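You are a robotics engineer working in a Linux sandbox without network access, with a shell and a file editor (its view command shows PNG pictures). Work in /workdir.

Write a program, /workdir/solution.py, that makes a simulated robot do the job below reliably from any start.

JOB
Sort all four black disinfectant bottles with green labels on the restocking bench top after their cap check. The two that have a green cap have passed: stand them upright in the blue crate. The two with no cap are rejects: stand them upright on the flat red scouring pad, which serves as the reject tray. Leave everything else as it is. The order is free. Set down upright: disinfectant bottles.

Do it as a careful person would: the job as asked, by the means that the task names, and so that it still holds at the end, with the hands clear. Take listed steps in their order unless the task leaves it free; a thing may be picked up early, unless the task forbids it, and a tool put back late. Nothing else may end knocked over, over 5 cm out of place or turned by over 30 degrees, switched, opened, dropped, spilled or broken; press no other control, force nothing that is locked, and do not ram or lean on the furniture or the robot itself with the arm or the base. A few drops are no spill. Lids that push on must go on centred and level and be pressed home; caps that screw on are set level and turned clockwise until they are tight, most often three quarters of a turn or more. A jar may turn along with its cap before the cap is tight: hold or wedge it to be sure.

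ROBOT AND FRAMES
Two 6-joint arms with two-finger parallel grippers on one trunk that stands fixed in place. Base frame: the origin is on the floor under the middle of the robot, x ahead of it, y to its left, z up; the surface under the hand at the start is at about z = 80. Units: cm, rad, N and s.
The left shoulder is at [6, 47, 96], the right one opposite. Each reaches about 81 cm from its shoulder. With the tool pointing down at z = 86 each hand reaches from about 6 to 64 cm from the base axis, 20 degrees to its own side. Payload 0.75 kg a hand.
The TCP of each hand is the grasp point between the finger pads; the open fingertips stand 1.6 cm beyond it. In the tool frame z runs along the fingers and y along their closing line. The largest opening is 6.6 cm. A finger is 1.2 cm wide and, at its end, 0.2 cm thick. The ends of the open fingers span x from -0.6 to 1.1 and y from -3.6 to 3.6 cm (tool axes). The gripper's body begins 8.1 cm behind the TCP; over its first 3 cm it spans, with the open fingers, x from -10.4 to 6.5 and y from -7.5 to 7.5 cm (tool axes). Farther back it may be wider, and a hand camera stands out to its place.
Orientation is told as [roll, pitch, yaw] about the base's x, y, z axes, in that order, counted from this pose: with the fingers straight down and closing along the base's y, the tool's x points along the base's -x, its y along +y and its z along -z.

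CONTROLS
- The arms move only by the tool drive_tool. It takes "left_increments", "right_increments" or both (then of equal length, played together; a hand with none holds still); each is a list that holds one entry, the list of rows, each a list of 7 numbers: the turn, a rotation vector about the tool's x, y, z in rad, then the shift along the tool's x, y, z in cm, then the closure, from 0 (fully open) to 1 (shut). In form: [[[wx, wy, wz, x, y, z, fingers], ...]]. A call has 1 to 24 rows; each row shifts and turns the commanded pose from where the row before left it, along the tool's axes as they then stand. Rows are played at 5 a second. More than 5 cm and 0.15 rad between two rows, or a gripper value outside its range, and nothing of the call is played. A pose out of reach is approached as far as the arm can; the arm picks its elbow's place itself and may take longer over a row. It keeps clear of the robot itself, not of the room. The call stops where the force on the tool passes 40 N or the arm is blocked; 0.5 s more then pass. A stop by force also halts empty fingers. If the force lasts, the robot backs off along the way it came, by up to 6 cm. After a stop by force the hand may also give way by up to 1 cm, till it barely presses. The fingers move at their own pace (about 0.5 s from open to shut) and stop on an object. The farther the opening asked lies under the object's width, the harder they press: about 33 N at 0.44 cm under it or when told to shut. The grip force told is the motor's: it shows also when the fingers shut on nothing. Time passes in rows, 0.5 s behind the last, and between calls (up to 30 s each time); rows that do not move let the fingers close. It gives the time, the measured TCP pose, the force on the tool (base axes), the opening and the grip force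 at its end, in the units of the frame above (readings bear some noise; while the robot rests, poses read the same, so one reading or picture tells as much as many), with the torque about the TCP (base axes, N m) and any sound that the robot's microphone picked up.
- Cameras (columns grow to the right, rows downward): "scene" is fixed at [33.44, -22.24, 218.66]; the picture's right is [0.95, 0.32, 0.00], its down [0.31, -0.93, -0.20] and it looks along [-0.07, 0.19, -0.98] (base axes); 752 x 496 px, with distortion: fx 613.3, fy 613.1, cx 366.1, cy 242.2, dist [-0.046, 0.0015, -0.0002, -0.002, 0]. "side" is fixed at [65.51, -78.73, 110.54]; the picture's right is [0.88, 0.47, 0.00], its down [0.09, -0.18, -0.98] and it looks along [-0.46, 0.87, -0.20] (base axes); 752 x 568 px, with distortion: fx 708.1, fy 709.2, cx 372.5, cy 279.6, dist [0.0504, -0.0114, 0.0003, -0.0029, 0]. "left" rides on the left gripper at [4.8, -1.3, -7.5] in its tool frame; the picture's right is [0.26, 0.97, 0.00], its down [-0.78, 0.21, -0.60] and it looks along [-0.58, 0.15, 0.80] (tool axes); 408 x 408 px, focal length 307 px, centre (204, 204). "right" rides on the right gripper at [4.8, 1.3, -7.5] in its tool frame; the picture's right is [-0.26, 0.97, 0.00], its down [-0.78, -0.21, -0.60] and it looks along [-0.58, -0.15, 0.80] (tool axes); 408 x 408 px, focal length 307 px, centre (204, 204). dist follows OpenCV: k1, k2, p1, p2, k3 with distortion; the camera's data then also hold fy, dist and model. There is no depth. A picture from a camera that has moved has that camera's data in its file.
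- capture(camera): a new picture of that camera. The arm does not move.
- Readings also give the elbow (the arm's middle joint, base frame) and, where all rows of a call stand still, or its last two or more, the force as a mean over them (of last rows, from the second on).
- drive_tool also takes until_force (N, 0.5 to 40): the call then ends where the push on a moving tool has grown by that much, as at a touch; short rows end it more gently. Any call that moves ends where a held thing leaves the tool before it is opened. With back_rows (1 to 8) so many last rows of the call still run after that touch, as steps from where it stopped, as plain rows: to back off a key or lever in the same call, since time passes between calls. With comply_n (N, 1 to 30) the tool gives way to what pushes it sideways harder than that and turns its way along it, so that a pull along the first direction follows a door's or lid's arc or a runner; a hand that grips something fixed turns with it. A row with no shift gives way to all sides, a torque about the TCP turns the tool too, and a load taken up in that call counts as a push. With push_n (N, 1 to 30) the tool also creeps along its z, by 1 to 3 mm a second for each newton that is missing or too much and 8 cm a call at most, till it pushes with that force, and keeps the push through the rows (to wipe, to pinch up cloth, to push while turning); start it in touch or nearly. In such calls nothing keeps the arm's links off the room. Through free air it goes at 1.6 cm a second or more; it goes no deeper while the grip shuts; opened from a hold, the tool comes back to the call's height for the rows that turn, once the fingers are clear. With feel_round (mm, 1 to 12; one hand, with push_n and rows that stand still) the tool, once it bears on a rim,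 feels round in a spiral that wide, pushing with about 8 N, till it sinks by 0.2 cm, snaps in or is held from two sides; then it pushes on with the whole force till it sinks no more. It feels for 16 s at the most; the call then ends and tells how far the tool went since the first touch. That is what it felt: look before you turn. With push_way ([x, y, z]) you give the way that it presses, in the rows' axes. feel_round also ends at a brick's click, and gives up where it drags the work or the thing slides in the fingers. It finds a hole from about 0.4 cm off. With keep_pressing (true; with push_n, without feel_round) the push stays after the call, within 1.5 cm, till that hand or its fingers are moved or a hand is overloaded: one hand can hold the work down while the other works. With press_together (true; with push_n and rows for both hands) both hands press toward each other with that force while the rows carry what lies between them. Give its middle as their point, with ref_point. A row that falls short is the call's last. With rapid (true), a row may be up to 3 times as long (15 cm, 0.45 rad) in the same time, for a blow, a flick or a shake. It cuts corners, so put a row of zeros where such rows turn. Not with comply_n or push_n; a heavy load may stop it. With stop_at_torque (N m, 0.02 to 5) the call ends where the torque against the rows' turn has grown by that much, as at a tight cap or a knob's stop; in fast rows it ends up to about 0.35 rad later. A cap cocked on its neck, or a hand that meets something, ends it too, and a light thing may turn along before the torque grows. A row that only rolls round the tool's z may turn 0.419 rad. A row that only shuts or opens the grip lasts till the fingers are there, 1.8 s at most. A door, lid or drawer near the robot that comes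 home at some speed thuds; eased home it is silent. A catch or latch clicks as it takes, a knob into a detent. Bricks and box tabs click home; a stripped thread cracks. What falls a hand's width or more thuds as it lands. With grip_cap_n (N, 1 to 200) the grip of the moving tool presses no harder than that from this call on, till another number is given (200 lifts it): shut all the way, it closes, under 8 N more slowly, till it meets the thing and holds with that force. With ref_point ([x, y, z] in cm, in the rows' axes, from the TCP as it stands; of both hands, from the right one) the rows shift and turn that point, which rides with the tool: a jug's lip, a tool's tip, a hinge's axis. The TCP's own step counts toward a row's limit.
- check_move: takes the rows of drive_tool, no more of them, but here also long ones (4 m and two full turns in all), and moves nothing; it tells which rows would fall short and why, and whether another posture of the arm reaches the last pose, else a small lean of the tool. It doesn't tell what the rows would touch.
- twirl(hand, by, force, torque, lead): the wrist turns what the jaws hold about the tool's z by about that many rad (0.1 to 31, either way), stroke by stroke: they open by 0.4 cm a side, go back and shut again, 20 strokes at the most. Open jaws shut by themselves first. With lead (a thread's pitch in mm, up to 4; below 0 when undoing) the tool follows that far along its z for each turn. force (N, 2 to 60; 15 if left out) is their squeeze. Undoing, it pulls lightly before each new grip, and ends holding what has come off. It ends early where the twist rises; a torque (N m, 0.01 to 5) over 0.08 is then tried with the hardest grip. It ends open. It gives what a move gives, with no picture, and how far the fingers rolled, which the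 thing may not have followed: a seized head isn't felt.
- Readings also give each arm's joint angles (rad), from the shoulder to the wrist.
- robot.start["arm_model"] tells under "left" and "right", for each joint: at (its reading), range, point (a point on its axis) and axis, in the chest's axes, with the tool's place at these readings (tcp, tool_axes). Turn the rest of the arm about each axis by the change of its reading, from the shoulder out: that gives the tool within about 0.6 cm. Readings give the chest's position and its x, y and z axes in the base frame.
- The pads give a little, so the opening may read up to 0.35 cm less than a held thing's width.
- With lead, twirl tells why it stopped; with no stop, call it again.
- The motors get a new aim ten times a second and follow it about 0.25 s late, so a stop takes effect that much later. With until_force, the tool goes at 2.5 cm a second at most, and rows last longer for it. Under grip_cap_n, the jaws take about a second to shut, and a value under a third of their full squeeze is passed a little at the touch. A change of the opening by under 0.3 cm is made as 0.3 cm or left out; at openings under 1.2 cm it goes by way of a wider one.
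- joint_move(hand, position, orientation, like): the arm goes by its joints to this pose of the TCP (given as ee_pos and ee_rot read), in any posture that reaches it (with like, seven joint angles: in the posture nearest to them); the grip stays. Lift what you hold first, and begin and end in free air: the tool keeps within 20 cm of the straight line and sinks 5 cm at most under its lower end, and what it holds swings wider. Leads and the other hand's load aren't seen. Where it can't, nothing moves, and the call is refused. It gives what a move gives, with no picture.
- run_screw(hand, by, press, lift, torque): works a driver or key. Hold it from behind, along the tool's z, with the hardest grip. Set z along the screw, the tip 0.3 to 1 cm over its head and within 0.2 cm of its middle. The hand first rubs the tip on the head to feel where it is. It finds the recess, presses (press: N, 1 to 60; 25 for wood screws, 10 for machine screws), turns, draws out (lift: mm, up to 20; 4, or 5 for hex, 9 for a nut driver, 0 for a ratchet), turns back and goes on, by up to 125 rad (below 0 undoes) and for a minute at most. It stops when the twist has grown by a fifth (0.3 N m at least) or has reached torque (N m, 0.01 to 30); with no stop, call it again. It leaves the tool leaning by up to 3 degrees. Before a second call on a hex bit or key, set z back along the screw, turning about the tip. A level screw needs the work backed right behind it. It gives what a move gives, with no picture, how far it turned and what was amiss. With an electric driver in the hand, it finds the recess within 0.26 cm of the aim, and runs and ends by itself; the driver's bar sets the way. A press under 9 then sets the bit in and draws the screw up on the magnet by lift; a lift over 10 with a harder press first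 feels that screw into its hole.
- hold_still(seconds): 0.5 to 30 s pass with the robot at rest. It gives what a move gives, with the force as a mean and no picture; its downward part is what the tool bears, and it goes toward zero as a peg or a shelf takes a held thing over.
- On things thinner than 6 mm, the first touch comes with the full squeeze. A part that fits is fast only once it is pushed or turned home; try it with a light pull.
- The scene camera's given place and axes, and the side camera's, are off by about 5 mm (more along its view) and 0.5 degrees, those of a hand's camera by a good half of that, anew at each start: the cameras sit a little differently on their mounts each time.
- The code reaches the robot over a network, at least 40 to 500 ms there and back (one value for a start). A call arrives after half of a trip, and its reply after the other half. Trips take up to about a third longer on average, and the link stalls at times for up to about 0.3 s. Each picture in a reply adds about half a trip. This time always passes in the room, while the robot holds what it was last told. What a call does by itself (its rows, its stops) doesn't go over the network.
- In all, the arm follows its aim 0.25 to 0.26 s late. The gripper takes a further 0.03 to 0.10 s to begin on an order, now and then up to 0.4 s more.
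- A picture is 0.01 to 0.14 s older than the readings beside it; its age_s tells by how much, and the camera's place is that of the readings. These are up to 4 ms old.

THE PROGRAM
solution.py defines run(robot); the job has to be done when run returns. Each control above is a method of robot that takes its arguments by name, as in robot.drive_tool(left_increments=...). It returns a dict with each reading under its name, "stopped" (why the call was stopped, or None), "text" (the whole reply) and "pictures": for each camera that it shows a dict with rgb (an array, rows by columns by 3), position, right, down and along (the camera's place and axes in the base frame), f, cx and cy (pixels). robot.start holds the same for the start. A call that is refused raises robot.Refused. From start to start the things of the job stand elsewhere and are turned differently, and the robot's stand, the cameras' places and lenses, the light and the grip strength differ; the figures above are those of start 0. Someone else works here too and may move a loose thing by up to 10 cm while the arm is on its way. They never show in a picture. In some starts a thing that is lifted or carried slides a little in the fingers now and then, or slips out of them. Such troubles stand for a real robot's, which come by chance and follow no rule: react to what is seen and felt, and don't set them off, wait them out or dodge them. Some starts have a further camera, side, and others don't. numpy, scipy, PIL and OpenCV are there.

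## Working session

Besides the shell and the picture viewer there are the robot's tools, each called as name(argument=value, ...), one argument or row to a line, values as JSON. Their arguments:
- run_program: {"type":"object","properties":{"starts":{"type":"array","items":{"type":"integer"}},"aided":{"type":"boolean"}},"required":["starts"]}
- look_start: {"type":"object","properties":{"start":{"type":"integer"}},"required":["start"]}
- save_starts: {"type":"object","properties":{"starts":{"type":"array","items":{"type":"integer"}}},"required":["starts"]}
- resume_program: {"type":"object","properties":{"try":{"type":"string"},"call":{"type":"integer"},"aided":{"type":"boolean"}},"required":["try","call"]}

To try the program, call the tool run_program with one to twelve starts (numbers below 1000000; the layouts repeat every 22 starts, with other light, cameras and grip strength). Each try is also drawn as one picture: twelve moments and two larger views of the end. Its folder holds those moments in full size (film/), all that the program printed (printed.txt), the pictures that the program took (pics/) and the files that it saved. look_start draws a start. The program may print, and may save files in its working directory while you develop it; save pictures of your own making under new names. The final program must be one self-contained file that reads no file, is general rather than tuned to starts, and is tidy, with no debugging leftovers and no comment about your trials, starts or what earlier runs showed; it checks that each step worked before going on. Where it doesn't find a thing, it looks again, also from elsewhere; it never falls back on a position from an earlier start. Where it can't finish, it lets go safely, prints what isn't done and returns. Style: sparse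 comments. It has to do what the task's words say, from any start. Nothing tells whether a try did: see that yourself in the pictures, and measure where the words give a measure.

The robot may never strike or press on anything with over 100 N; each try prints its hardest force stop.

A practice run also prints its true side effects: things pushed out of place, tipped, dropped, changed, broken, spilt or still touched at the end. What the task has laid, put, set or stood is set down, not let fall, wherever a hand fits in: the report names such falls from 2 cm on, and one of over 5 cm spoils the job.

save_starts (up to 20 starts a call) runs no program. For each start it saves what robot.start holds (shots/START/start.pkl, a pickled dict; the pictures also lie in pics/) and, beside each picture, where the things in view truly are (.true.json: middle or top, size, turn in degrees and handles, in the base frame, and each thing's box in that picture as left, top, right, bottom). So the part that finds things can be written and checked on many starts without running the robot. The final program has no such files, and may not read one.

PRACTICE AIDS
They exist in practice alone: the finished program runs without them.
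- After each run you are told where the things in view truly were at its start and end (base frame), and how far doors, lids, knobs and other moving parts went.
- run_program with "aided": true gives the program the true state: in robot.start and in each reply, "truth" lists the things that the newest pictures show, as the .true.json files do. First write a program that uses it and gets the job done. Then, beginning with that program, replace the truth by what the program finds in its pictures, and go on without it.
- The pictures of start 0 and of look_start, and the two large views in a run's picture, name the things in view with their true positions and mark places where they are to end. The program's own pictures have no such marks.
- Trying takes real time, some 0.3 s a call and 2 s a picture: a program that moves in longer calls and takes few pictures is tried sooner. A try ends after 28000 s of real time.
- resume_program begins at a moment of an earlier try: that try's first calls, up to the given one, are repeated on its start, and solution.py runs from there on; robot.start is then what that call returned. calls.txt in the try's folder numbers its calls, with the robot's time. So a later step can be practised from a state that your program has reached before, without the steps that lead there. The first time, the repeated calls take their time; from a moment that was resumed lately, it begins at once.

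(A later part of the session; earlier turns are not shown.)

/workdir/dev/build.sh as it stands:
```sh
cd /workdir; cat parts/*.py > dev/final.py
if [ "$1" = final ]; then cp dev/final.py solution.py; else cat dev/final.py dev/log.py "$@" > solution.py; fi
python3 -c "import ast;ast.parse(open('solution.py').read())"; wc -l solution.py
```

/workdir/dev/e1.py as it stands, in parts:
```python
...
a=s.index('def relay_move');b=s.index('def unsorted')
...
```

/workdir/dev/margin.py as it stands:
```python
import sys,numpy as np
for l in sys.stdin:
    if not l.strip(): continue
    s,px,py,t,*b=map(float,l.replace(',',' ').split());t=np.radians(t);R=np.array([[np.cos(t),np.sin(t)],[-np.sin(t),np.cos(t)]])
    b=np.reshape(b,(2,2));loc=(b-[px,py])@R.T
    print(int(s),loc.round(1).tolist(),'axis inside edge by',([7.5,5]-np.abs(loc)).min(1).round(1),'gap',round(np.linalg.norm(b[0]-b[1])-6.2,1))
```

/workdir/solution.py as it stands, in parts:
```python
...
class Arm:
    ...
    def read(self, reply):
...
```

run_program(
  starts=[149,150,151,152,153,154,155,156,157,158,159,2060],
)

```text
start 149: the program ran to its end; ended at 274 s after 190 calls; force stops 0; side effects: none; picture: runs/032_start149/film.png
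truly, at the start (base frame, cm): pine disinfectant bottle middle [34.3, 30.0, 89.3], turned 170.0 degrees; crate top [54.6, 22.0, 81.2], turned -90.0 degrees; pine disinfectant bottle middle [32.6, 5.0, 89.3], turned 63.0 degrees; pine disinfectant bottle middle [35.4, -14.8, 89.3], turned -61.0 degrees; scouring pad middle [59.5, -17.3, 80.5], turned 124.0 degrees; pine disinfectant bottle middle [39.0, -27.9, 89.3], turned -2.0 degrees; pine disinfectant cap middle [32.6, 5.0, 97.9], turned 63.0 degrees; pine disinfectant cap middle [34.3, 30.0, 97.9], turned 170.0 degrees; plastic crate middle [54.6, 22.0, 86.0], turned -90.0 degrees
truly, at the end (base frame, cm): pine disinfectant bottle middle [50.0, 16.8, 90.5], turned 168.0 degrees; crate top [54.6, 22.0, 81.2], turned -90.0 degrees; pine disinfectant bottle middle [54.7, 27.5, 90.5], turned 99.0 degrees; pine disinfectant bottle middle [62.5, -20.1, 90.1], turned -81.0 degrees; scouring pad middle [59.5, -17.3, 80.4], turned 124.0 degrees; pine disinfectant bottle middle [56.9, -14.2, 90.1], turned 1.0 degrees; pine disinfectant cap middle [54.7, 27.5, 99.1], turned 99.0 degrees; bathroom cleaner cap middle [60.0, -60.0, 104.0], turned -95.0 degrees; pine disinfectant cap middle [50.0, 16.8, 99.1], turned 168.0 degrees; bathroom cleaner bottle middle [60.0, -60.0, 92.1], turned -95.0 degrees
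truly, parts that move: kitchen scale tare button slides from 0 (shut) to 2 (open) mm: -0 at the start, -0 to -0 on the way, -0 at the end; floor soap pump slides from 0 (shut) to 30 (open) mm: -0 at the start, -0 to -0 on the way, -0 at the end; print key slides from 0 (shut) to 4 (open) mm: -0 at the start, -0 to -0 on the way, -0 at the end
The capped bottles stand in the crate and the open ones on the pad.

start 150: the program ran to its end; ended at 282 s after 172 calls; force stops 0; side effects: none; picture: runs/032_start150/film.png
truly, at the start (base frame, cm): pine disinfectant bottle middle [32.8, 6.4, 89.3], turned 119.0 degrees; crate top [63.4, 24.8, 81.2], turned 21.0 degrees; pine disinfectant bottle middle [35.7, -12.1, 89.3], turned -70.0 degrees; pine disinfectant bottle middle [49.0, -17.2, 89.3], turned -88.0 degrees; scouring pad middle [69.0, -25.7, 80.5], turned -11.0 degrees; pine disinfectant bottle middle [40.2, -32.9, 89.3], turned 122.0 degrees; pine disinfectant cap middle [32.8, 6.4, 97.9], turned 119.0 degrees; pine disinfectant cap middle [35.7, -12.1, 97.9], turned -70.0 degrees; plastic crate middle [63.4, 24.8, 86.0], turned 21.0 degrees
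truly, at the end (base frame, cm): pine disinfectant bottle middle [53.0, 26.5, 90.5], turned 152.0 degrees; crate top [63.4, 24.8, 81.2], turned 21.0 degrees; pine disinfectant bottle middle [68.5, 27.5, 90.5], turned -23.0 degrees; pine disinfectant bottle middle [65.1, -26.4, 90.0], turned -104.0 degrees; scouring pad middle [69.0, -25.7, 80.4], turned -11.0 degrees; pine disinfectant bottle middle [72.6, -25.6, 90.0], turned 118.0 degrees; pine disinfectant cap middle [53.0, 26.5, 99.1], turned 152.0 degrees; bathroom cleaner cap middle [60.0, -65.0, 104.0], turned -95.0 degrees
truly, parts that move: kitchen scale tare button slides from 0 (shut) to 2 (open) mm: -0 at the start, -0 to -0 on the way, -0 at the end; print key slides from 0 (shut) to 4 (open) mm: -0 at the start, -0 to -0 on the way, -0 at the end; clear key slides from 0 (shut) to 4 (open) mm: -0 at the start, -0 to -0 on the way, -0 at the end; checker power switch turns from 8 (shut) to -8 (open) degrees: -8 at the start, -8 to -8 on the way, -8 at the end; floor soap pump slides from 0 (shut) to 30 (open) mm: -0 at the start, -0 to -0 on the way, -0 at the end; checker wall switch turns from 8 (shut) to -8 (open) degrees: -8 at the start, -8 to -8 on the way, -8 at the end; label printer lid turns from 0 (shut) to 105 (open) degrees: -0 at the start, -0 to -0 on the way, -0 at the end
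Looking again: the two cameras disagree on the bottle's place
The capped bottles stand in the crate and the open ones on the pad.

start 151: the program ran to its end; ended at 342 s after 186 calls; force stops 0; side effects: none; picture: runs/032_start151/film.png
truly, at the start (base frame, cm): pine disinfectant bottle middle [39.1, 26.3, 89.3], turned -159.0 degrees; crate top [62.0, 32.9, 81.2], turned -93.0 degrees; pine disinfectant bottle middle [43.4, 5.0, 89.3], turned -48.0 degrees; pine disinfectant bottle middle [41.8, -4.9, 89.3], turned 148.0 degrees; scouring pad middle [58.9, -17.6, 80.5], turned 136.0 degrees; pine disinfectant bottle middle [45.0, -24.3, 89.3], turned -83.0 degrees; pine disinfectant cap middle [39.1, 26.3, 97.9], turned -159.0 degrees; pine disinfectant cap middle [43.4, 5.0, 97.9], turned -48.0 degrees; plastic crate middle [62.0, 32.9, 86.0], turned -93.0 degrees
truly, at the end (base frame, cm): pine disinfectant bottle middle [57.6, 38.1, 90.5], turned -136.0 degrees; crate top [62.0, 32.9, 81.2], turned -93.0 degrees; pine disinfectant bottle middle [57.7, 27.1, 90.5], turned -23.0 degrees; pine disinfectant bottle middle [55.2, -15.7, 90.1], turned 134.0 degrees; scouring pad middle [59.0, -17.6, 80.4], turned 136.0 degrees; pine disinfectant bottle middle [62.0, -19.2, 90.1], turned -78.0 degrees; pine disinfectant cap middle [57.6, 38.1, 99.1], turned -136.0 degrees; pine disinfectant cap middle [57.7, 27.1, 99.1], turned -23.0 degrees; bathroom cleaner cap middle [65.0, -60.0, 104.0], turned -95.0 degrees
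truly, parts that move: kitchen scale tare button slides from 0 (shut) to 2 (open) mm: -0 at the start, -0 to -0 on the way, -0 at the end; print key slides from 0 (shut) to 4 (open) mm: -0 at the start, -0 to -0 on the way, -0 at the end; clear key slides from 0 (shut) to 4 (open) mm: -0 at the start, -0 to -0 on the way, -0 at the end
Looking again: the two cameras disagree on the bottle's place
Looking again: stopped in row 9 (right hand): the held thing left the tool; the commanded pose is now the measured one
Looking again: stopped in row 9 (left hand): the held thing left the tool; the commanded pose is now the measured one
The capped bottles stand in the crate and the open ones on the pad.

start 152: the program ran to its end; ended at 293 s after 191 calls; force stops 0; side effects: none; picture: runs/032_start152/film.png
truly, at the start (base frame, cm): pine disinfectant bottle middle [33.6, 28.1, 89.3], turned -155.0 degrees; crate top [56.0, 17.9, 81.2], turned -90.0 degrees; pine disinfectant bottle middle [36.5, -10.9, 89.3], turned -174.0 degrees; pine disinfectant bottle middle [46.6, -16.9, 89.3], turned 76.0 degrees; scouring pad middle [63.4, -10.0, 80.5], turned -106.0 degrees; pine disinfectant bottle middle [41.1, -27.5, 89.3], turned 161.0 degrees; pine disinfectant cap middle [36.5, -10.9, 97.9], turned -174.0 degrees; pine disinfectant cap middle [33.6, 28.1, 97.9], turned -155.0 degrees; plastic crate middle [56.0, 17.9, 86.0], turned -90.0 degrees; kitchen scale tare button middle [77.4, -26.6, 81.9], slid to -0.0 (shut 0.0, open 0.2)
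truly, at the end (base frame, cm): pine disinfectant bottle middle [51.7, 23.8, 90.5], turned -147.0 degrees; crate top [56.0, 17.9, 81.2], turned -90.0 degrees; pine disinfectant bottle middle [56.5, 12.1, 90.5], turned -147.0 degrees; pine disinfectant bottle middle [62.2, -13.5, 90.1], turned 70.0 degrees; scouring pad middle [63.5, -9.9, 80.4], turned -106.0 degrees; pine disinfectant bottle middle [65.4, -6.8, 90.1], turned 163.0 degrees; bathroom cleaner cap middle [55.0, -60.0, 104.0], turned -95.0 degrees; pine disinfectant cap middle [51.7, 23.8, 99.1], turned -147.0 degrees; bathroom cleaner bottle middle [55.0, -60.0, 92.1], turned -95.0 degrees; toilet cleaner cap middle [56.4, -72.2, 101.1], turned -85.0 degrees
truly, parts that move: kitchen scale tare button slides from 0 (shut) to 2 (open) mm: -0 at the start, -0 to -0 on the way, -0 at the end; print key slides from 0 (shut) to 4 (open) mm: -0 at the start, -0 to -0 on the way, -0 at the end; clear key slides from 0 (shut) to 4 (open) mm: -0 at the start, -0 to -0 on the way, -0 at the end; checker power switch turns from 8 (shut) to -8 (open) degrees: -8 at the start, -8 to -8 on the way, -8 at the end; floor soap pump slides from 0 (shut) to 30 (open) mm: -0 at the start, -0 to -0 on the way, -0 at the end
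Looking again: stopped in row 9 (right hand): the held thing left the tool; the commanded pose is now the measured one
The capped bottles stand in the crate and the open ones on the pad.

start 153: the program ran to its end; ended at 239 s after 156 calls; force stops 0; side effects: none; picture: runs/032_start153/film.png
truly, at the start (base frame, cm): pine disinfectant bottle middle [32.4, 20.5, 89.3], turned 40.0 degrees; crate top [55.4, 19.8, 81.2], turned 85.0 degrees; pine disinfectant bottle middle [29.3, 9.5, 89.3], turned -62.0 degrees; pine disinfectant bottle middle [38.5, -4.8, 89.3], turned 19.0 degrees; scouring pad middle [55.9, -12.3, 80.5], turned 99.0 degrees; pine disinfectant bottle middle [28.2, -4.8, 89.3], turned -59.0 degrees; pine disinfectant cap middle [29.3, 9.5, 97.9], turned -62.0 degrees; pine disinfectant cap middle [32.4, 20.5, 97.9], turned 40.0 degrees; plastic crate middle [55.4, 19.8, 86.0], turned 85.0 degrees
truly, at the end (base frame, cm): pine disinfectant bottle middle [50.2, 14.8, 90.5], turned 51.0 degrees; crate top [55.4, 19.8, 81.2], turned 85.0 degrees; pine disinfectant bottle middle [55.5, 25.0, 90.5], turned -26.0 degrees; pine disinfectant bottle middle [55.6, -15.6, 90.1], turned -1.0 degrees; scouring pad middle [56.0, -12.3, 80.4], turned 99.0 degrees; pine disinfectant bottle middle [56.4, -8.2, 90.1], turned -78.0 degrees; bathroom cleaner cap middle [55.0, -65.0, 104.0], turned -95.0 degrees; pine disinfectant cap middle [55.5, 25.0, 99.1], turned -26.0 degrees; pine disinfectant cap middle [50.2, 14.8, 99.1], turned 51.0 degrees; bathroom cleaner bottle middle [55.0, -65.0, 92.1], turned -95.0 degrees
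truly, parts that move: kitchen scale tare button slides from 0 (shut) to 2 (open) mm: -0 at the start, -0 to -0 on the way, -0 at the end; floor soap pump slides from 0 (shut) to 30 (open) mm: -0 at the start, -0 to -0 on the way, -0 at the end; print key slides from 0 (shut) to 4 (open) mm: -0 at the start, -0 to -0 on the way, -0 at the end
The capped bottles stand in the crate and the open ones on the pad.

start 154: the program ran to its end; ended at 225 s after 143 calls; force stops 0; side effects: none; picture: runs/032_start154/film.png
truly, at the start (base frame, cm): pine disinfectant bottle middle [27.2, 32.2, 89.3], turned 85.0 degrees; crate top [48.5, 18.4, 81.2], turned 90.0 degrees; pine disinfectant bottle middle [29.9, 2.4, 89.3], turned -165.0 degrees; pine disinfectant bottle middle [29.6, -6.7, 89.3], turned -13.0 degrees; scouring pad middle [45.7, -10.4, 80.5], turned -49.0 degrees; pine disinfectant bottle middle [32.3, -29.0, 89.3], turned -145.0 degrees; pine disinfectant cap middle [29.9, 2.4, 97.9], turned -165.0 degrees; pine disinfectant cap middle [27.2, 32.2, 97.9], turned 85.0 degrees; plastic crate middle [48.5, 18.4, 86.0], turned 90.0 degrees; measuring jug middle [69.8, 5.0, 87.2], turned 90.0 degrees; kitchen scale tare button middle [69.7, -22.5, 81.9], slid to -0.0 (shut 0.0, open 0.2)
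truly, at the end (base frame, cm): pine disinfectant bottle middle [49.0, 24.4, 90.5], turned 93.0 degrees; crate top [48.5, 18.4, 81.2], turned 90.0 degrees; pine disinfectant bottle middle [48.5, 13.4, 90.5], turned -141.0 degrees; pine disinfectant bottle middle [47.4, -14.1, 90.1], turned -33.0 degrees; scouring pad middle [45.8, -10.3, 80.4], turned -49.0 degrees; pine disinfectant bottle middle [43.1, -7.2, 90.1], turned -133.0 degrees; bathroom cleaner cap middle [55.0, -60.0, 104.0], turned -95.0 degrees; pine disinfectant cap middle [49.0, 24.4, 99.1], turned 93.0 degrees; bathroom cleaner bottle middle [55.0, -60.0, 92.1], turned -95.0 degrees; toilet cleaner cap middle [56.4, -72.2, 101.1], turned -85.0 degrees; pine disinfectant cap middle [48.5, 13.4, 99.1], turned -141.0 degrees
truly, parts that move: kitchen scale tare button slides from 0 (shut) to 2 (open) mm: -0 at the start, -0 to -0 on the way, -0 at the end; print key slides from 0 (shut) to 4 (open) mm: -0 at the start, -0 to -0 on the way, -0 at the end; clear key slides from 0 (shut) to 4 (open) mm: -0 at the start, -0 to -0 on the way, -0 at the end; floor soap pump slides from 0 (shut) to 30 (open) mm: -0 at the start, -0 to -0 on the way, -0 at the end
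The capped bottles stand in the crate and the open ones on the pad.

start 155: the program ran to its end; ended at 242 s after 178 calls; force stops 0; side effects: none; picture: runs/032_start155/film.png
truly, at the start (base frame, cm): pine disinfectant bottle middle [36.1, 17.2, 89.3], turned 158.0 degrees; crate top [56.0, 24.5, 81.2], turned -90.0 degrees; pine disinfectant bottle middle [31.3, 7.8, 89.3], turned 23.0 degrees; pine disinfectant bottle middle [42.5, 0.0, 89.3], turned 77.0 degrees; scouring pad middle [50.6, -22.2, 80.5], turned -115.0 degrees; pine disinfectant bottle middle [34.9, -14.0, 89.3], turned 48.0 degrees; pine disinfectant cap middle [31.3, 7.8, 97.9], turned 23.0 degrees; pine disinfectant cap middle [36.1, 17.2, 97.9], turned 158.0 degrees; plastic crate middle [56.0, 24.5, 86.0], turned -90.0 degrees
truly, at the end (base frame, cm): pine disinfectant bottle middle [55.8, 30.0, 90.5], turned -177.0 degrees; crate top [56.0, 24.5, 81.2], turned -90.0 degrees; pine disinfectant bottle middle [50.9, 19.4, 90.5], turned 47.0 degrees; pine disinfectant bottle middle [52.9, -18.8, 90.1], turned 61.0 degrees; scouring pad middle [50.6, -22.2, 80.4], turned -115.0 degrees; pine disinfectant bottle middle [48.1, -24.9, 90.1], turned 25.0 degrees; bathroom cleaner cap middle [55.0, -65.0, 104.0], turned -95.0 degrees; pine disinfectant cap middle [55.8, 30.0, 99.1], turned -177.0 degrees; pine disinfectant cap middle [50.9, 19.4, 99.1], turned 47.0 degrees; bathroom cleaner bottle middle [55.0, -65.0, 92.1], turned -95.0 degrees
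truly, parts that move: kitchen scale tare button slides from 0 (shut) to 2 (open) mm: -0 at the start, -0 to -0 on the way, -0 at the end; print key slides from 0 (shut) to 4 (open) mm: -0 at the start, -0 to -0 on the way, -0 at the end; clear key slides from 0 (shut) to 4 (open) mm: -0 at the start, -0 to -0 on the way, -0 at the end; floor soap pump slides from 0 (shut) to 30 (open) mm: -0 at the start, -0 to -0 on the way, -0 at the end; checker power switch turns from 8 (shut) to -8 (open) degrees: -8 at the start, -8 to -8 on the way, -8 at the end
The capped bottles stand in the crate and the open ones on the pad.

start 156: the program ran to its end; ended at 296 s after 168 calls; force stops 0; side effects: none; picture: runs/032_start156/film.png
truly, at the start (base frame, cm): pine disinfectant bottle middle [29.4, 15.7, 89.3], turned 73.0 degrees; crate top [56.0, 22.8, 81.2], turned -90.0 degrees; pine disinfectant bottle middle [29.4, 4.8, 89.3], turned 150.0 degrees; pine disinfectant bottle middle [47.1, -0.5, 89.3], turned -75.0 degrees; scouring pad middle [60.7, -13.7, 80.5], turned 22.0 degrees; pine disinfectant bottle middle [40.9, -16.8, 89.3], turned -68.0 degrees; pine disinfectant cap middle [29.4, 15.7, 97.9], turned 73.0 degrees; pine disinfectant cap middle [29.4, 4.8, 97.9], turned 150.0 degrees; plastic crate middle [56.0, 22.8, 86.0], turned -90.0 degrees
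truly, at the end (base frame, cm): pine disinfectant bottle middle [56.2, 28.4, 90.5], turned 107.0 degrees; crate top [56.0, 22.8, 81.2], turned -90.0 degrees; pine disinfectant bottle middle [51.7, 17.5, 90.5], turned 178.0 degrees; pine disinfectant bottle middle [64.1, -11.6, 90.1], turned -91.0 degrees; scouring pad middle [60.7, -13.7, 80.4], turned 22.0 degrees; pine disinfectant bottle middle [57.5, -16.1, 90.1], turned -78.0 degrees; bathroom cleaner cap middle [55.0, -65.0, 104.0], turned -95.0 degrees; pine disinfectant cap middle [56.2, 28.4, 99.1], turned 107.0 degrees; pine disinfectant cap middle [51.7, 17.5, 99.1], turned 178.0 degrees; bathroom cleaner bottle middle [55.0, -65.0, 92.1], turned -95.0 degrees; toilet cleaner cap middle [56.4, -77.2, 101.1], turned -85.0 degrees
truly, parts that move: kitchen scale tare button slides from 0 (shut) to 2 (open) mm: -0 at the start, -0 to -0 on the way, -0 at the end; floor soap pump slides from 0 (shut) to 30 (open) mm: -0 at the start, -0 to -0 on the way, -0 at the end; print key slides from 0 (shut) to 4 (open) mm: -0 at the start, -0 to -0 on the way, -0 at the end; clear key slides from 0 (shut) to 4 (open) mm: -0 at the start, -0 to -0 on the way, -0 at the end; checker power switch turns from 8 (shut) to -8 (open) degrees: -8 at the start, -8 to -8 on the way, -8 at the end
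Looking again: the two cameras disagree on the bottle's place
The capped bottles stand in the crate and the open ones on the pad.

start 157: the program ran to its end; ended at 256 s after 145 calls; force stops 0; side effects: none; picture: runs/032_start157/film.png
truly, at the start (base frame, cm): pine disinfectant bottle middle [30.6, 27.3, 89.3], turned 108.0 degrees; crate top [54.4, 27.0, 81.2], turned 82.0 degrees; pine disinfectant bottle middle [27.8, 16.3, 89.3], turned 13.0 degrees; pine disinfectant bottle middle [33.9, 0.3, 89.3], turned -94.0 degrees; scouring pad middle [63.4, -7.3, 80.5], turned -169.0 degrees; pine disinfectant bottle middle [31.6, -24.9, 89.3], turned -100.0 degrees; pine disinfectant cap middle [27.8, 16.3, 97.9], turned 13.0 degrees; pine disinfectant cap middle [30.6, 27.3, 97.9], turned 108.0 degrees; plastic crate middle [54.4, 27.0, 86.0], turned 82.0 degrees
truly, at the end (base frame, cm): pine disinfectant bottle middle [55.5, 32.8, 90.5], turned 132.0 degrees; crate top [54.4, 27.0, 81.2], turned 82.0 degrees; pine disinfectant bottle middle [53.8, 21.9, 90.5], turned 39.0 degrees; pine disinfectant bottle middle [66.6, -5.5, 90.0], turned -119.0 degrees; scouring pad middle [63.4, -7.3, 80.4], turned -169.0 degrees; pine disinfectant bottle middle [59.4, -8.8, 90.0], turned -111.0 degrees; bathroom cleaner cap middle [55.0, -60.0, 104.0], turned -95.0 degrees; pine disinfectant cap middle [55.5, 32.8, 99.1], turned 132.0 degrees; pine disinfectant cap middle [53.8, 21.9, 99.1], turned 39.0 degrees; bathroom cleaner bottle middle [55.0, -60.0, 92.1], turned -95.0 degrees; toilet cleaner cap middle [56.4, -72.2, 101.1], turned -85.0 degrees; plastic crate middle [54.4, 27.0, 86.0], turned 82.0 degrees
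truly, parts that move: kitchen scale tare button slides from 0 (shut) to 2 (open) mm: -0 at the start, -0 to -0 on the way, -0 at the end; floor soap pump slides from 0 (shut) to 30 (open) mm: -0 at the start, -0 to -0 on the way, -0 at the end; print key slides from 0 (shut) to 4 (open) mm: -0 at the start, -0 to -0 on the way, -0 at the end; clear key slides from 0 (shut) to 4 (open) mm: -0 at the start, -0 to -0 on the way, -0 at the end; checker power switch turns from 8 (shut) to -8 (open) degrees: -8 at the start, -8 to -8 on the way, -8 at the end
The capped bottles stand in the crate and the open ones on the pad.

start 158: the program ran to its end; ended at 201 s after 148 calls; force stops 0; side effects: none; picture: runs/032_start158/film.png
truly, at the start (base frame, cm): pine disinfectant bottle middle [34.4, 25.8, 89.3], turned -89.0 degrees; crate top [56.0, 23.1, 81.2], turned -91.0 degrees; pine disinfectant bottle middle [48.3, 1.0, 89.3], turned -6.0 degrees; pine disinfectant bottle middle [33.7, -14.1, 89.3], turned -110.0 degrees; scouring pad middle [49.0, -17.4, 80.5], turned -121.0 degrees; pine disinfectant bottle middle [42.5, -34.6, 89.3], turned -32.0 degrees; pine disinfectant cap middle [48.3, 1.0, 97.9], turned -6.0 degrees; pine disinfectant cap middle [34.4, 25.8, 97.9], turned -89.0 degrees; plastic crate middle [56.0, 23.1, 86.0], turned -91.0 degrees
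truly, at the end (base frame, cm): pine disinfectant bottle middle [56.4, 28.9, 90.5], turned -71.0 degrees; crate top [56.0, 23.1, 81.2], turned -91.0 degrees; pine disinfectant bottle middle [55.8, 17.5, 90.5], turned 11.0 degrees; pine disinfectant bottle middle [45.4, -19.8, 90.0], turned -122.0 degrees; scouring pad middle [49.1, -17.4, 80.4], turned -121.0 degrees; pine disinfectant bottle middle [51.1, -15.4, 90.0], turned -13.0 degrees; pine disinfectant cap middle [56.4, 28.9, 99.1], turned -71.0 degrees; pine disinfectant cap middle [55.8, 17.5, 99.1], turned 11.0 degrees
truly, parts that move: print key slides from 0 (shut) to 4 (open) mm: -0 at the start, -0 to -0 on the way, -0 at the end; kitchen scale tare button slides from 0 (shut) to 2 (open) mm: -0 at the start, -0 to -0 on the way, -0 at the end; clear key slides from 0 (shut) to 4 (open) mm: -0 at the start, -0 to -0 on the way, -0 at the end; checker power switch turns from 8 (shut) to -8 (open) degrees: -8 at the start, -8 to -8 on the way, -8 at the end; floor soap pump slides from 0 (shut) to 30 (open) mm: -0 at the start, -0 to -0 on the way, -0 at the end
The capped bottles stand in the crate and the open ones on the pad.

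start 159: the program ran to its end; ended at 227 s after 150 calls; force stops 0; side effects: none; picture: runs/032_start159/film.png
truly, at the start (base frame, cm): pine disinfectant bottle middle [33.5, 16.0, 89.3], turned 67.0 degrees; crate top [63.5, 24.0, 81.2], turned -163.0 degrees; pine disinfectant bottle middle [33.2, -2.4, 89.3], turned -135.0 degrees; pine disinfectant bottle middle [31.9, -19.3, 89.3], turned -10.0 degrees; scouring pad middle [52.9, -11.3, 80.5], turned 61.0 degrees; pine disinfectant bottle middle [47.3, -27.5, 89.3], turned 132.0 degrees; pine disinfectant cap middle [33.5, 16.0, 97.9], turned 67.0 degrees; pine disinfectant cap middle [33.2, -2.4, 97.9], turned -135.0 degrees; plastic crate middle [63.5, 24.0, 86.0], turned -163.0 degrees
truly, at the end (base frame, cm): pine disinfectant bottle middle [56.8, 26.6, 90.5], turned 94.0 degrees; crate top [63.5, 24.0, 81.2], turned -163.0 degrees; pine disinfectant bottle middle [55.4, 17.3, 90.5], turned -105.0 degrees; pine disinfectant bottle middle [49.8, -14.3, 90.1], turned -21.0 degrees; scouring pad middle [53.0, -11.3, 80.4], turned 61.0 degrees; pine disinfectant bottle middle [55.4, -8.9, 90.1], turned 144.0 degrees; bathroom cleaner cap middle [55.0, -65.0, 104.0], turned -95.0 degrees; pine disinfectant cap middle [56.8, 26.6, 99.1], turned 94.0 degrees; bathroom cleaner bottle middle [55.0, -65.0, 92.1], turned -95.0 degrees; pine disinfectant cap middle [55.4, 17.3, 99.1], turned -105.0 degrees
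truly, parts that move: kitchen scale tare button slides from 0 (shut) to 2 (open) mm: -0 at the start, -0 to -0 on the way, -0 at the end; print key slides from 0 (shut) to 4 (open) mm: -0 at the start, -0 to -0 on the way, -0 at the end; clear key slides from 0 (shut) to 4 (open) mm: -0 at the start, -0 to -0 on the way, -0 at the end; checker power switch turns from 8 (shut) to -8 (open) degrees: -8 at the start, -8 to -8 on the way, -8 at the end; floor soap pump slides from 0 (shut) to 30 (open) mm: -0 at the start, -0 to -0 on the way, -0 at the end
The capped bottles stand in the crate and the open ones on the pad.

start 2060: the program ran to its end; ended at 237 s after 157 calls; force stops 0; side effects: none; picture: runs/032_start2060/film.png
truly, at the start (base frame, cm): pine disinfectant bottle middle [29.2, 23.1, 89.3], turned 136.0 degrees; crate top [55.8, 23.7, 81.2], turned 88.0 degrees; pine disinfectant bottle middle [32.5, 3.6, 89.3], turned 105.0 degrees; pine disinfectant bottle middle [45.3, -17.6, 89.3], turned -87.0 degrees; scouring pad middle [58.8, -10.6, 80.5], turned 20.0 degrees; pine disinfectant bottle middle [28.8, -26.5, 89.3], turned -108.0 degrees; pine disinfectant cap middle [29.2, 23.1, 97.9], turned 136.0 degrees; pine disinfectant cap middle [32.5, 3.6, 97.9], turned 105.0 degrees; plastic crate middle [55.8, 23.7, 86.0], turned 88.0 degrees
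truly, at the end (base frame, cm): pine disinfectant bottle middle [50.8, 18.6, 90.5], turned 148.0 degrees; crate top [55.8, 23.7, 81.2], turned 88.0 degrees; pine disinfectant bottle middle [55.9, 30.3, 90.5], turned 145.0 degrees; pine disinfectant bottle middle [61.9, -8.7, 90.1], turned -88.0 degrees; scouring pad middle [58.8, -10.6, 80.4], turned 20.0 degrees; pine disinfectant bottle middle [55.4, -12.5, 90.1], turned -114.0 degrees; pine disinfectant cap middle [55.9, 30.3, 99.1], turned 145.0 degrees; bathroom cleaner cap middle [55.0, -70.0, 104.0], turned -95.0 degrees; pine disinfectant cap middle [50.8, 18.6, 99.1], turned 148.0 degrees
truly, parts that move: kitchen scale tare button slides from 0 (shut) to 2 (open) mm: -0 at the start, -0 to -0 on the way, -0 at the end; print key slides from 0 (shut) to 4 (open) mm: -0 at the start, -0 to -0 on the way, -0 at the end; floor soap pump slides from 0 (shut) to 30 (open) mm: -0 at the start, -0 to -0 on the way, -0 at the end
Looking again: the two cameras disagree on the bottle's place
The capped bottles stand in the crate and the open ones on the pad.
```

```bash
cd /workdir && cp -r parts dev/parts_v12; python3 dev/margin.py <<'EOF'
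149 59.5 -17.3 124 62.5 -20.1 56.9 -14.2
150 69.0 -25.7 -11 65.1 -26.4 72.6 -25.6
151 59.0 -17.6 136 55.2 -15.7 62.0 -19.2
152 63.5 -9.9 -106 62.2 -13.5 65.4 -6.8
153 56.0 -12.3 99 55.6 -15.6 56.4 -8.2
154 45.8 -10.3 -49 47.4 -14.1 43.1 -7.2
155 50.6 -22.2 -115 52.9 -18.8 48.1 -24.9
156 60.7 -13.7 22 64.1 -11.6 57.5 -16.1
157 63.4 -7.3 -169 66.6 -5.5 59.4 -8.8
158 49.1 -17.4 -121 45.4 -19.8 51.1 -15.4
159 53.0 -11.3 61 49.8 -14.3 55.4 -8.9
2060 58.8 -10.6 20 61.9 -8.7 55.4 -12.5
EOF
python3 dev/summ.py 'runs/032*' | cut -c1-330
```

```text
149 [[-4.0, -0.9], [4.0, 0.4]] axis inside edge by [3.5 3.5] gap 1.9
150 [[-3.7, -1.4], [3.5, 0.8]] axis inside edge by [3.6 4. ] gap 1.3
151 [[4.1, 1.3], [-3.3, -0.9]] axis inside edge by [3.4 4.1] gap 1.4
152 [[3.8, -0.3], [-3.5, 1.0]] axis inside edge by [3.7 4. ] gap 1.2
153 [[-3.2, 0.9], [4.0, -1.0]] axis inside edge by [4.1 3.5] gap 1.2
154 [[3.9, -1.3], [-4.1, -0.0]] axis inside edge by [3.6 3.4] gap 1.9
155 [[-4.1, 0.6], [3.5, -1.1]] axis inside edge by [3.4 3.9] gap 1.6
156 [[3.9, 0.7], [-3.9, -1.0]] axis inside edge by [3.6 3.6] gap 1.8
157 [[-3.5, -1.2], [4.2, 0.7]] axis inside edge by [3.8 3.3] gap 1.7
158 [[4.0, -1.9], [-2.7, 0.7]] axis inside edge by [3.1 4.3] gap 1.0
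159 [[-4.2, 1.3], [3.3, -0.9]] axis inside edge by [3.3 4.1] gap 1.6
2060 [[3.6, 0.7], [-3.8, -0.6]] axis inside edge by [3.9 3.7] gap 1.3
149 | r35 -0.1,0.5 w2.7 d-0.3 | r30 1.0,1.8 w2.6 d-0.1 | r30 -0.4,0.3 w2.8 d-0.3 | l15 -0.3,0.6 w3.5 d0.3 | l15 -0.2,0.5 w3.4 d0.0 [[-4.16,-0.81],[3.44,-0.13]]
150 | r55 | r55 -0.1,0.2 w2.7 d-0.1 | r35 -0.2,0.4 w2.8 d-0.5 | l15 -0.3,0.5 w3.5 d0.0 | l45 -0.5,0.6 w3.5 d-0.3 [[-3.9,-0.97],[3.24,1.02]]
151 | r35 | r35 !carry_to  the held thing left the to | r35 -0.4,0.4 w2.8 d-0.2 | r25 -0.2,0.5 w2.7 wk0.45 d-0.2 | l15 -0.2,0.2 w3.4 d0.2 | l20 !carry_to  the held thing left the to | l20 -0.3,0.8 w3.4 d0.3 [[-3.51,-0.7],[3.79,1.34]]
152 | r60 !carry_to  the held thing left the to | r60 -0.3,-0.0 w2.8 d-0.2 | r40 -0.1,0.4 w2.7 wk0.32 d-0.3 | l15 -0.4,0.6 w3.4 d0.2 | l45 -0.3,0.3 w3.4 d0.1 [[3.83,-0.75],[-4.18,0.24]]
153 | r40 -0.1,0.5 w2.8 d-0.4 | r25 -0.2,0.4 w2.8 d-0.2 | l15 -0.5,0.8 w3.4 wk0.48 d0.0 | l20 -0.1,0.2 w3.5 d-0.1 [[3.8,-1.39],[-3.43,0.65]]
154 | r15 -0.3,0.3 w2.7 d-0.1 | r15 -0.3,0.3 w2.8 d-0.3 | l15 -0.4,0.6 w3.4 d0.1 | l15 -0.5,0.6 w3.4 d-0.1 [[4.1,-0.49],[-3.78,0.88]]
155 | r30 -0.3,0.6 w2.7 d0.1 | r15 0.2,2.2 w2.5 d0.1 | r15 -0.2,0.4 w2.7 d-0.2 | l15 -0.3,0.2 w3.4 d0.0 | l15 -0.3,0.1 w3.4 d0.2 [[4.61,-0.38],[-2.87,1.08]]
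156 | r45 | r50 -0.1,0.4 w2.8 d0.0 | r30 -0.2,0.4 w2.7 d-0.4 | l15 wk0.49 -0.4,0.5 w3.4 d0.0 | l15 -0.4,0.4 w3.4 wk0.47 d0.0 [[4.07,0.82],[-3.43,-0.66]]
157 | r70 -0.1,0.1 w2.4 d-0.1 | r45 -0.2,0.5 w2.7 d-0.3 | l15 -0.3,0.5 w3.4 d0.1 | l15 -0.3,0.5 w3.5 d0.2 [[4.32,1.03],[-3.12,-0.91]]
158 | r15 -0.2,0.3 w2.8 d-0.1 | r15 -0.3,0.3 w2.8 SLID[-0.3  0.7] d-0.5 | l15 -0.3,0.5 w3.4 wk0.49 d0.1 | l35 -0.2,0.6 w3.4 d-0.2 [[-3.98,1.66],[2.92,-0.78]]
159 | r35 -0.3,0.5 w2.7 d-0.0 | r15 -0.3,0.4 w2.8 d-0.2 | l15 -0.3,0.4 w3.5 d-0.0 | l25 -0.3,0.2 w3.4 d-0.2 [[3.1,-1.23],[-4.28,1.05]]
2060 | r40 | r50 -0.1,0.1 w2.7 d-0.1 | r30 -0.1,0.5 w2.7 d-0.2 | l15 -0.4,0.3 w3.5 d0.4 | l15 -0.3,0.5 w3.4 d0.1 [[3.56,0.82],[-3.64,-0.49]]
```

View /workdir/runs/032_start158/film.png

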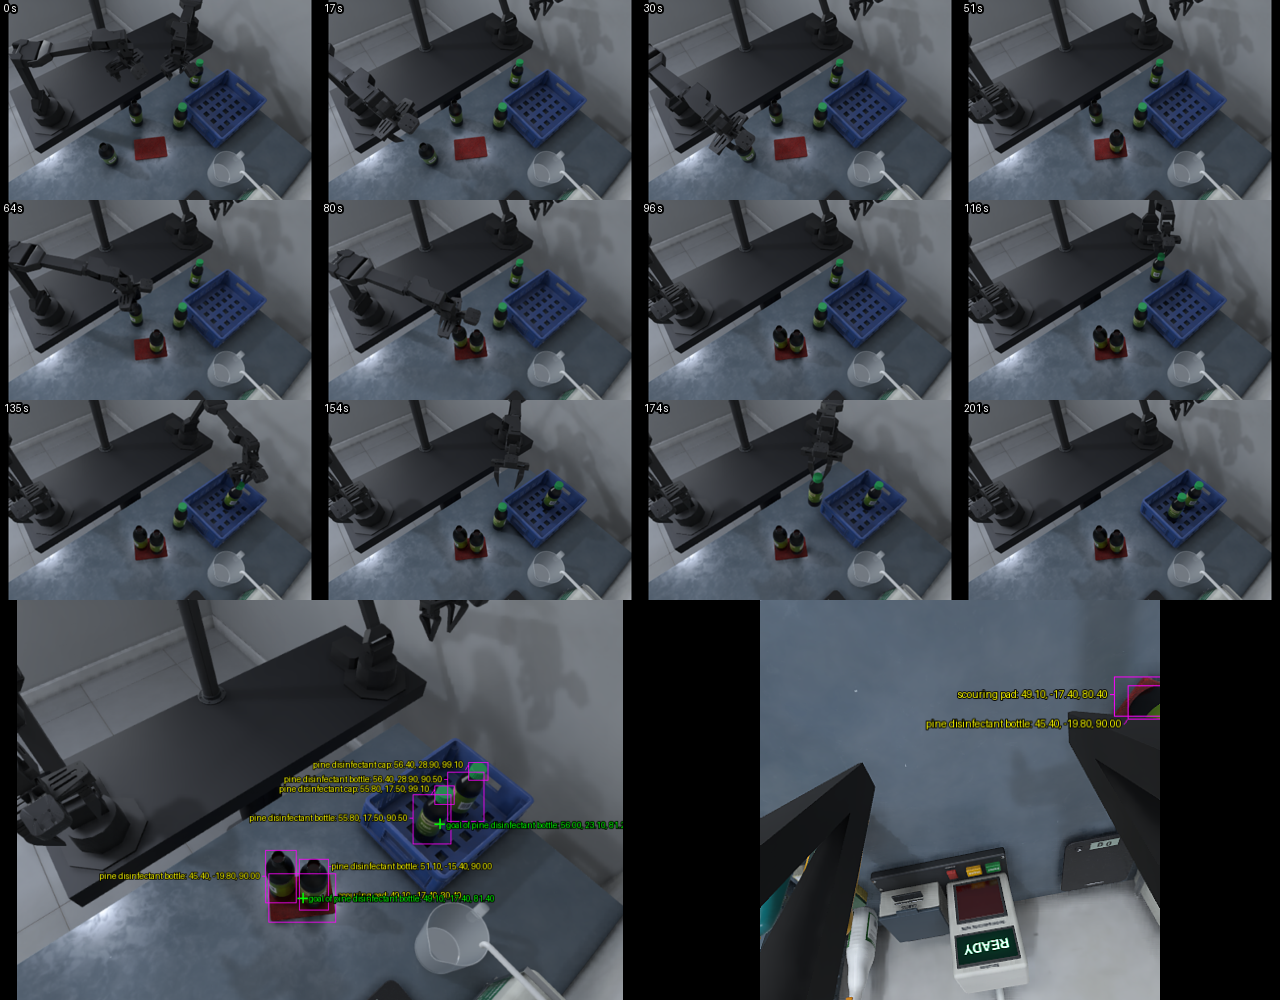

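```bash
cd /workdir && sh dev/build.sh final && awk 'length>120{print FILENAME": "FNR": "length}' solution.py; python3 -m pyflakes solution.py 2>&1 | head; python3 - <<'EOF'
import ast,re,collections
s=open('/workdir/solution.py').read();t=ast.parse(s)
words=collections.Counter(re.findall(r'[A-Za-z_]\w*',s))
names={n.name for n in ast.walk(t) if isinstance(n,(ast.FunctionDef,ast.ClassDef))}|{n.id for n in ast.walk(t) if isinstance(n,ast.Name) and isinstance(n.ctx,ast.Store)}|{a.asname or a.name for n in ast.walk(t) if isinstance(n,(ast.Import,ast.ImportFrom)) for a in n.names}|{n.attr for n in ast.walk(t) if isinstance(n,ast.Attribute) and isinstance(n.ctx,ast.Store)}
print('once:',[n for n in names if words[n]==1])
for f in ast.walk(t):
    if isinstance(f,ast.FunctionDef):
        st={n.id for n in ast.walk(f) if isinstance(n,ast.Name) and isinstance(n.ctx,ast.Store)}|{a.arg for a in f.args.args}
        ld={n.id for n in ast.walk(f) if isinstance(n,ast.Name) and isinstance(n.ctx,ast.Load)}
        u=st-ld-{'_','self'}
        if u: print(f.name,u)
EOF
grep -n '#' solution.py; grep -n 'open(\|print(' solution.py
```

```text
1337 solution.py
python3.13: No module named pyflakes
once: []
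47:    pad: np.ndarray  # x, y, heading of the long side
60:    earlier: list  # bottles seen before
61:    false_necks: list  # places at which no bottle could be found or reached
62:    mishap: bool = False  # a bottle may have fallen
101:# Seeing
104:BLACK = 2.1  # beyond this darkness, differences are only gloss
105:# Circles (height, radius) whose hulls make up a bottle.
110:# Tool frame, y counted from a finger's inner face: its silhouette in the hand camera, and its root.
114:TRUNK_FRONT = 23.5  # dark shapes nearer than this belong to the robot
508:# Planning. A pose is [x, y, z, swing, lean]: the tool leans out from straight down,
509:# in a direction that is swung from the one pointing away from the shoulder.
515:# Balls (x, y, z, radius in the tool frame) that cover the open gripper.
864:# Motion
986:# The job
1104:        # The neck's place in the tool frame: mid-pad, with the fingertips just above the shoulder.
1164:            print("Not done: an open bottle fell over, and what it spilt has not been wiped up.")
1255:                print("Still holding the bottle:", trouble)
1308:            print("Could not look over the bench:", trouble)
1312:            print("The capped bottles stand in the crate and the open ones on the pad.")
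1328:            print("Looking again:", trouble)
1335:        print(f"Not done: the {kind} bottle at {bottle.foot[:2].round(1)} is not {place}.")
1337:        print(f"Not done: could not find {name}.")
```

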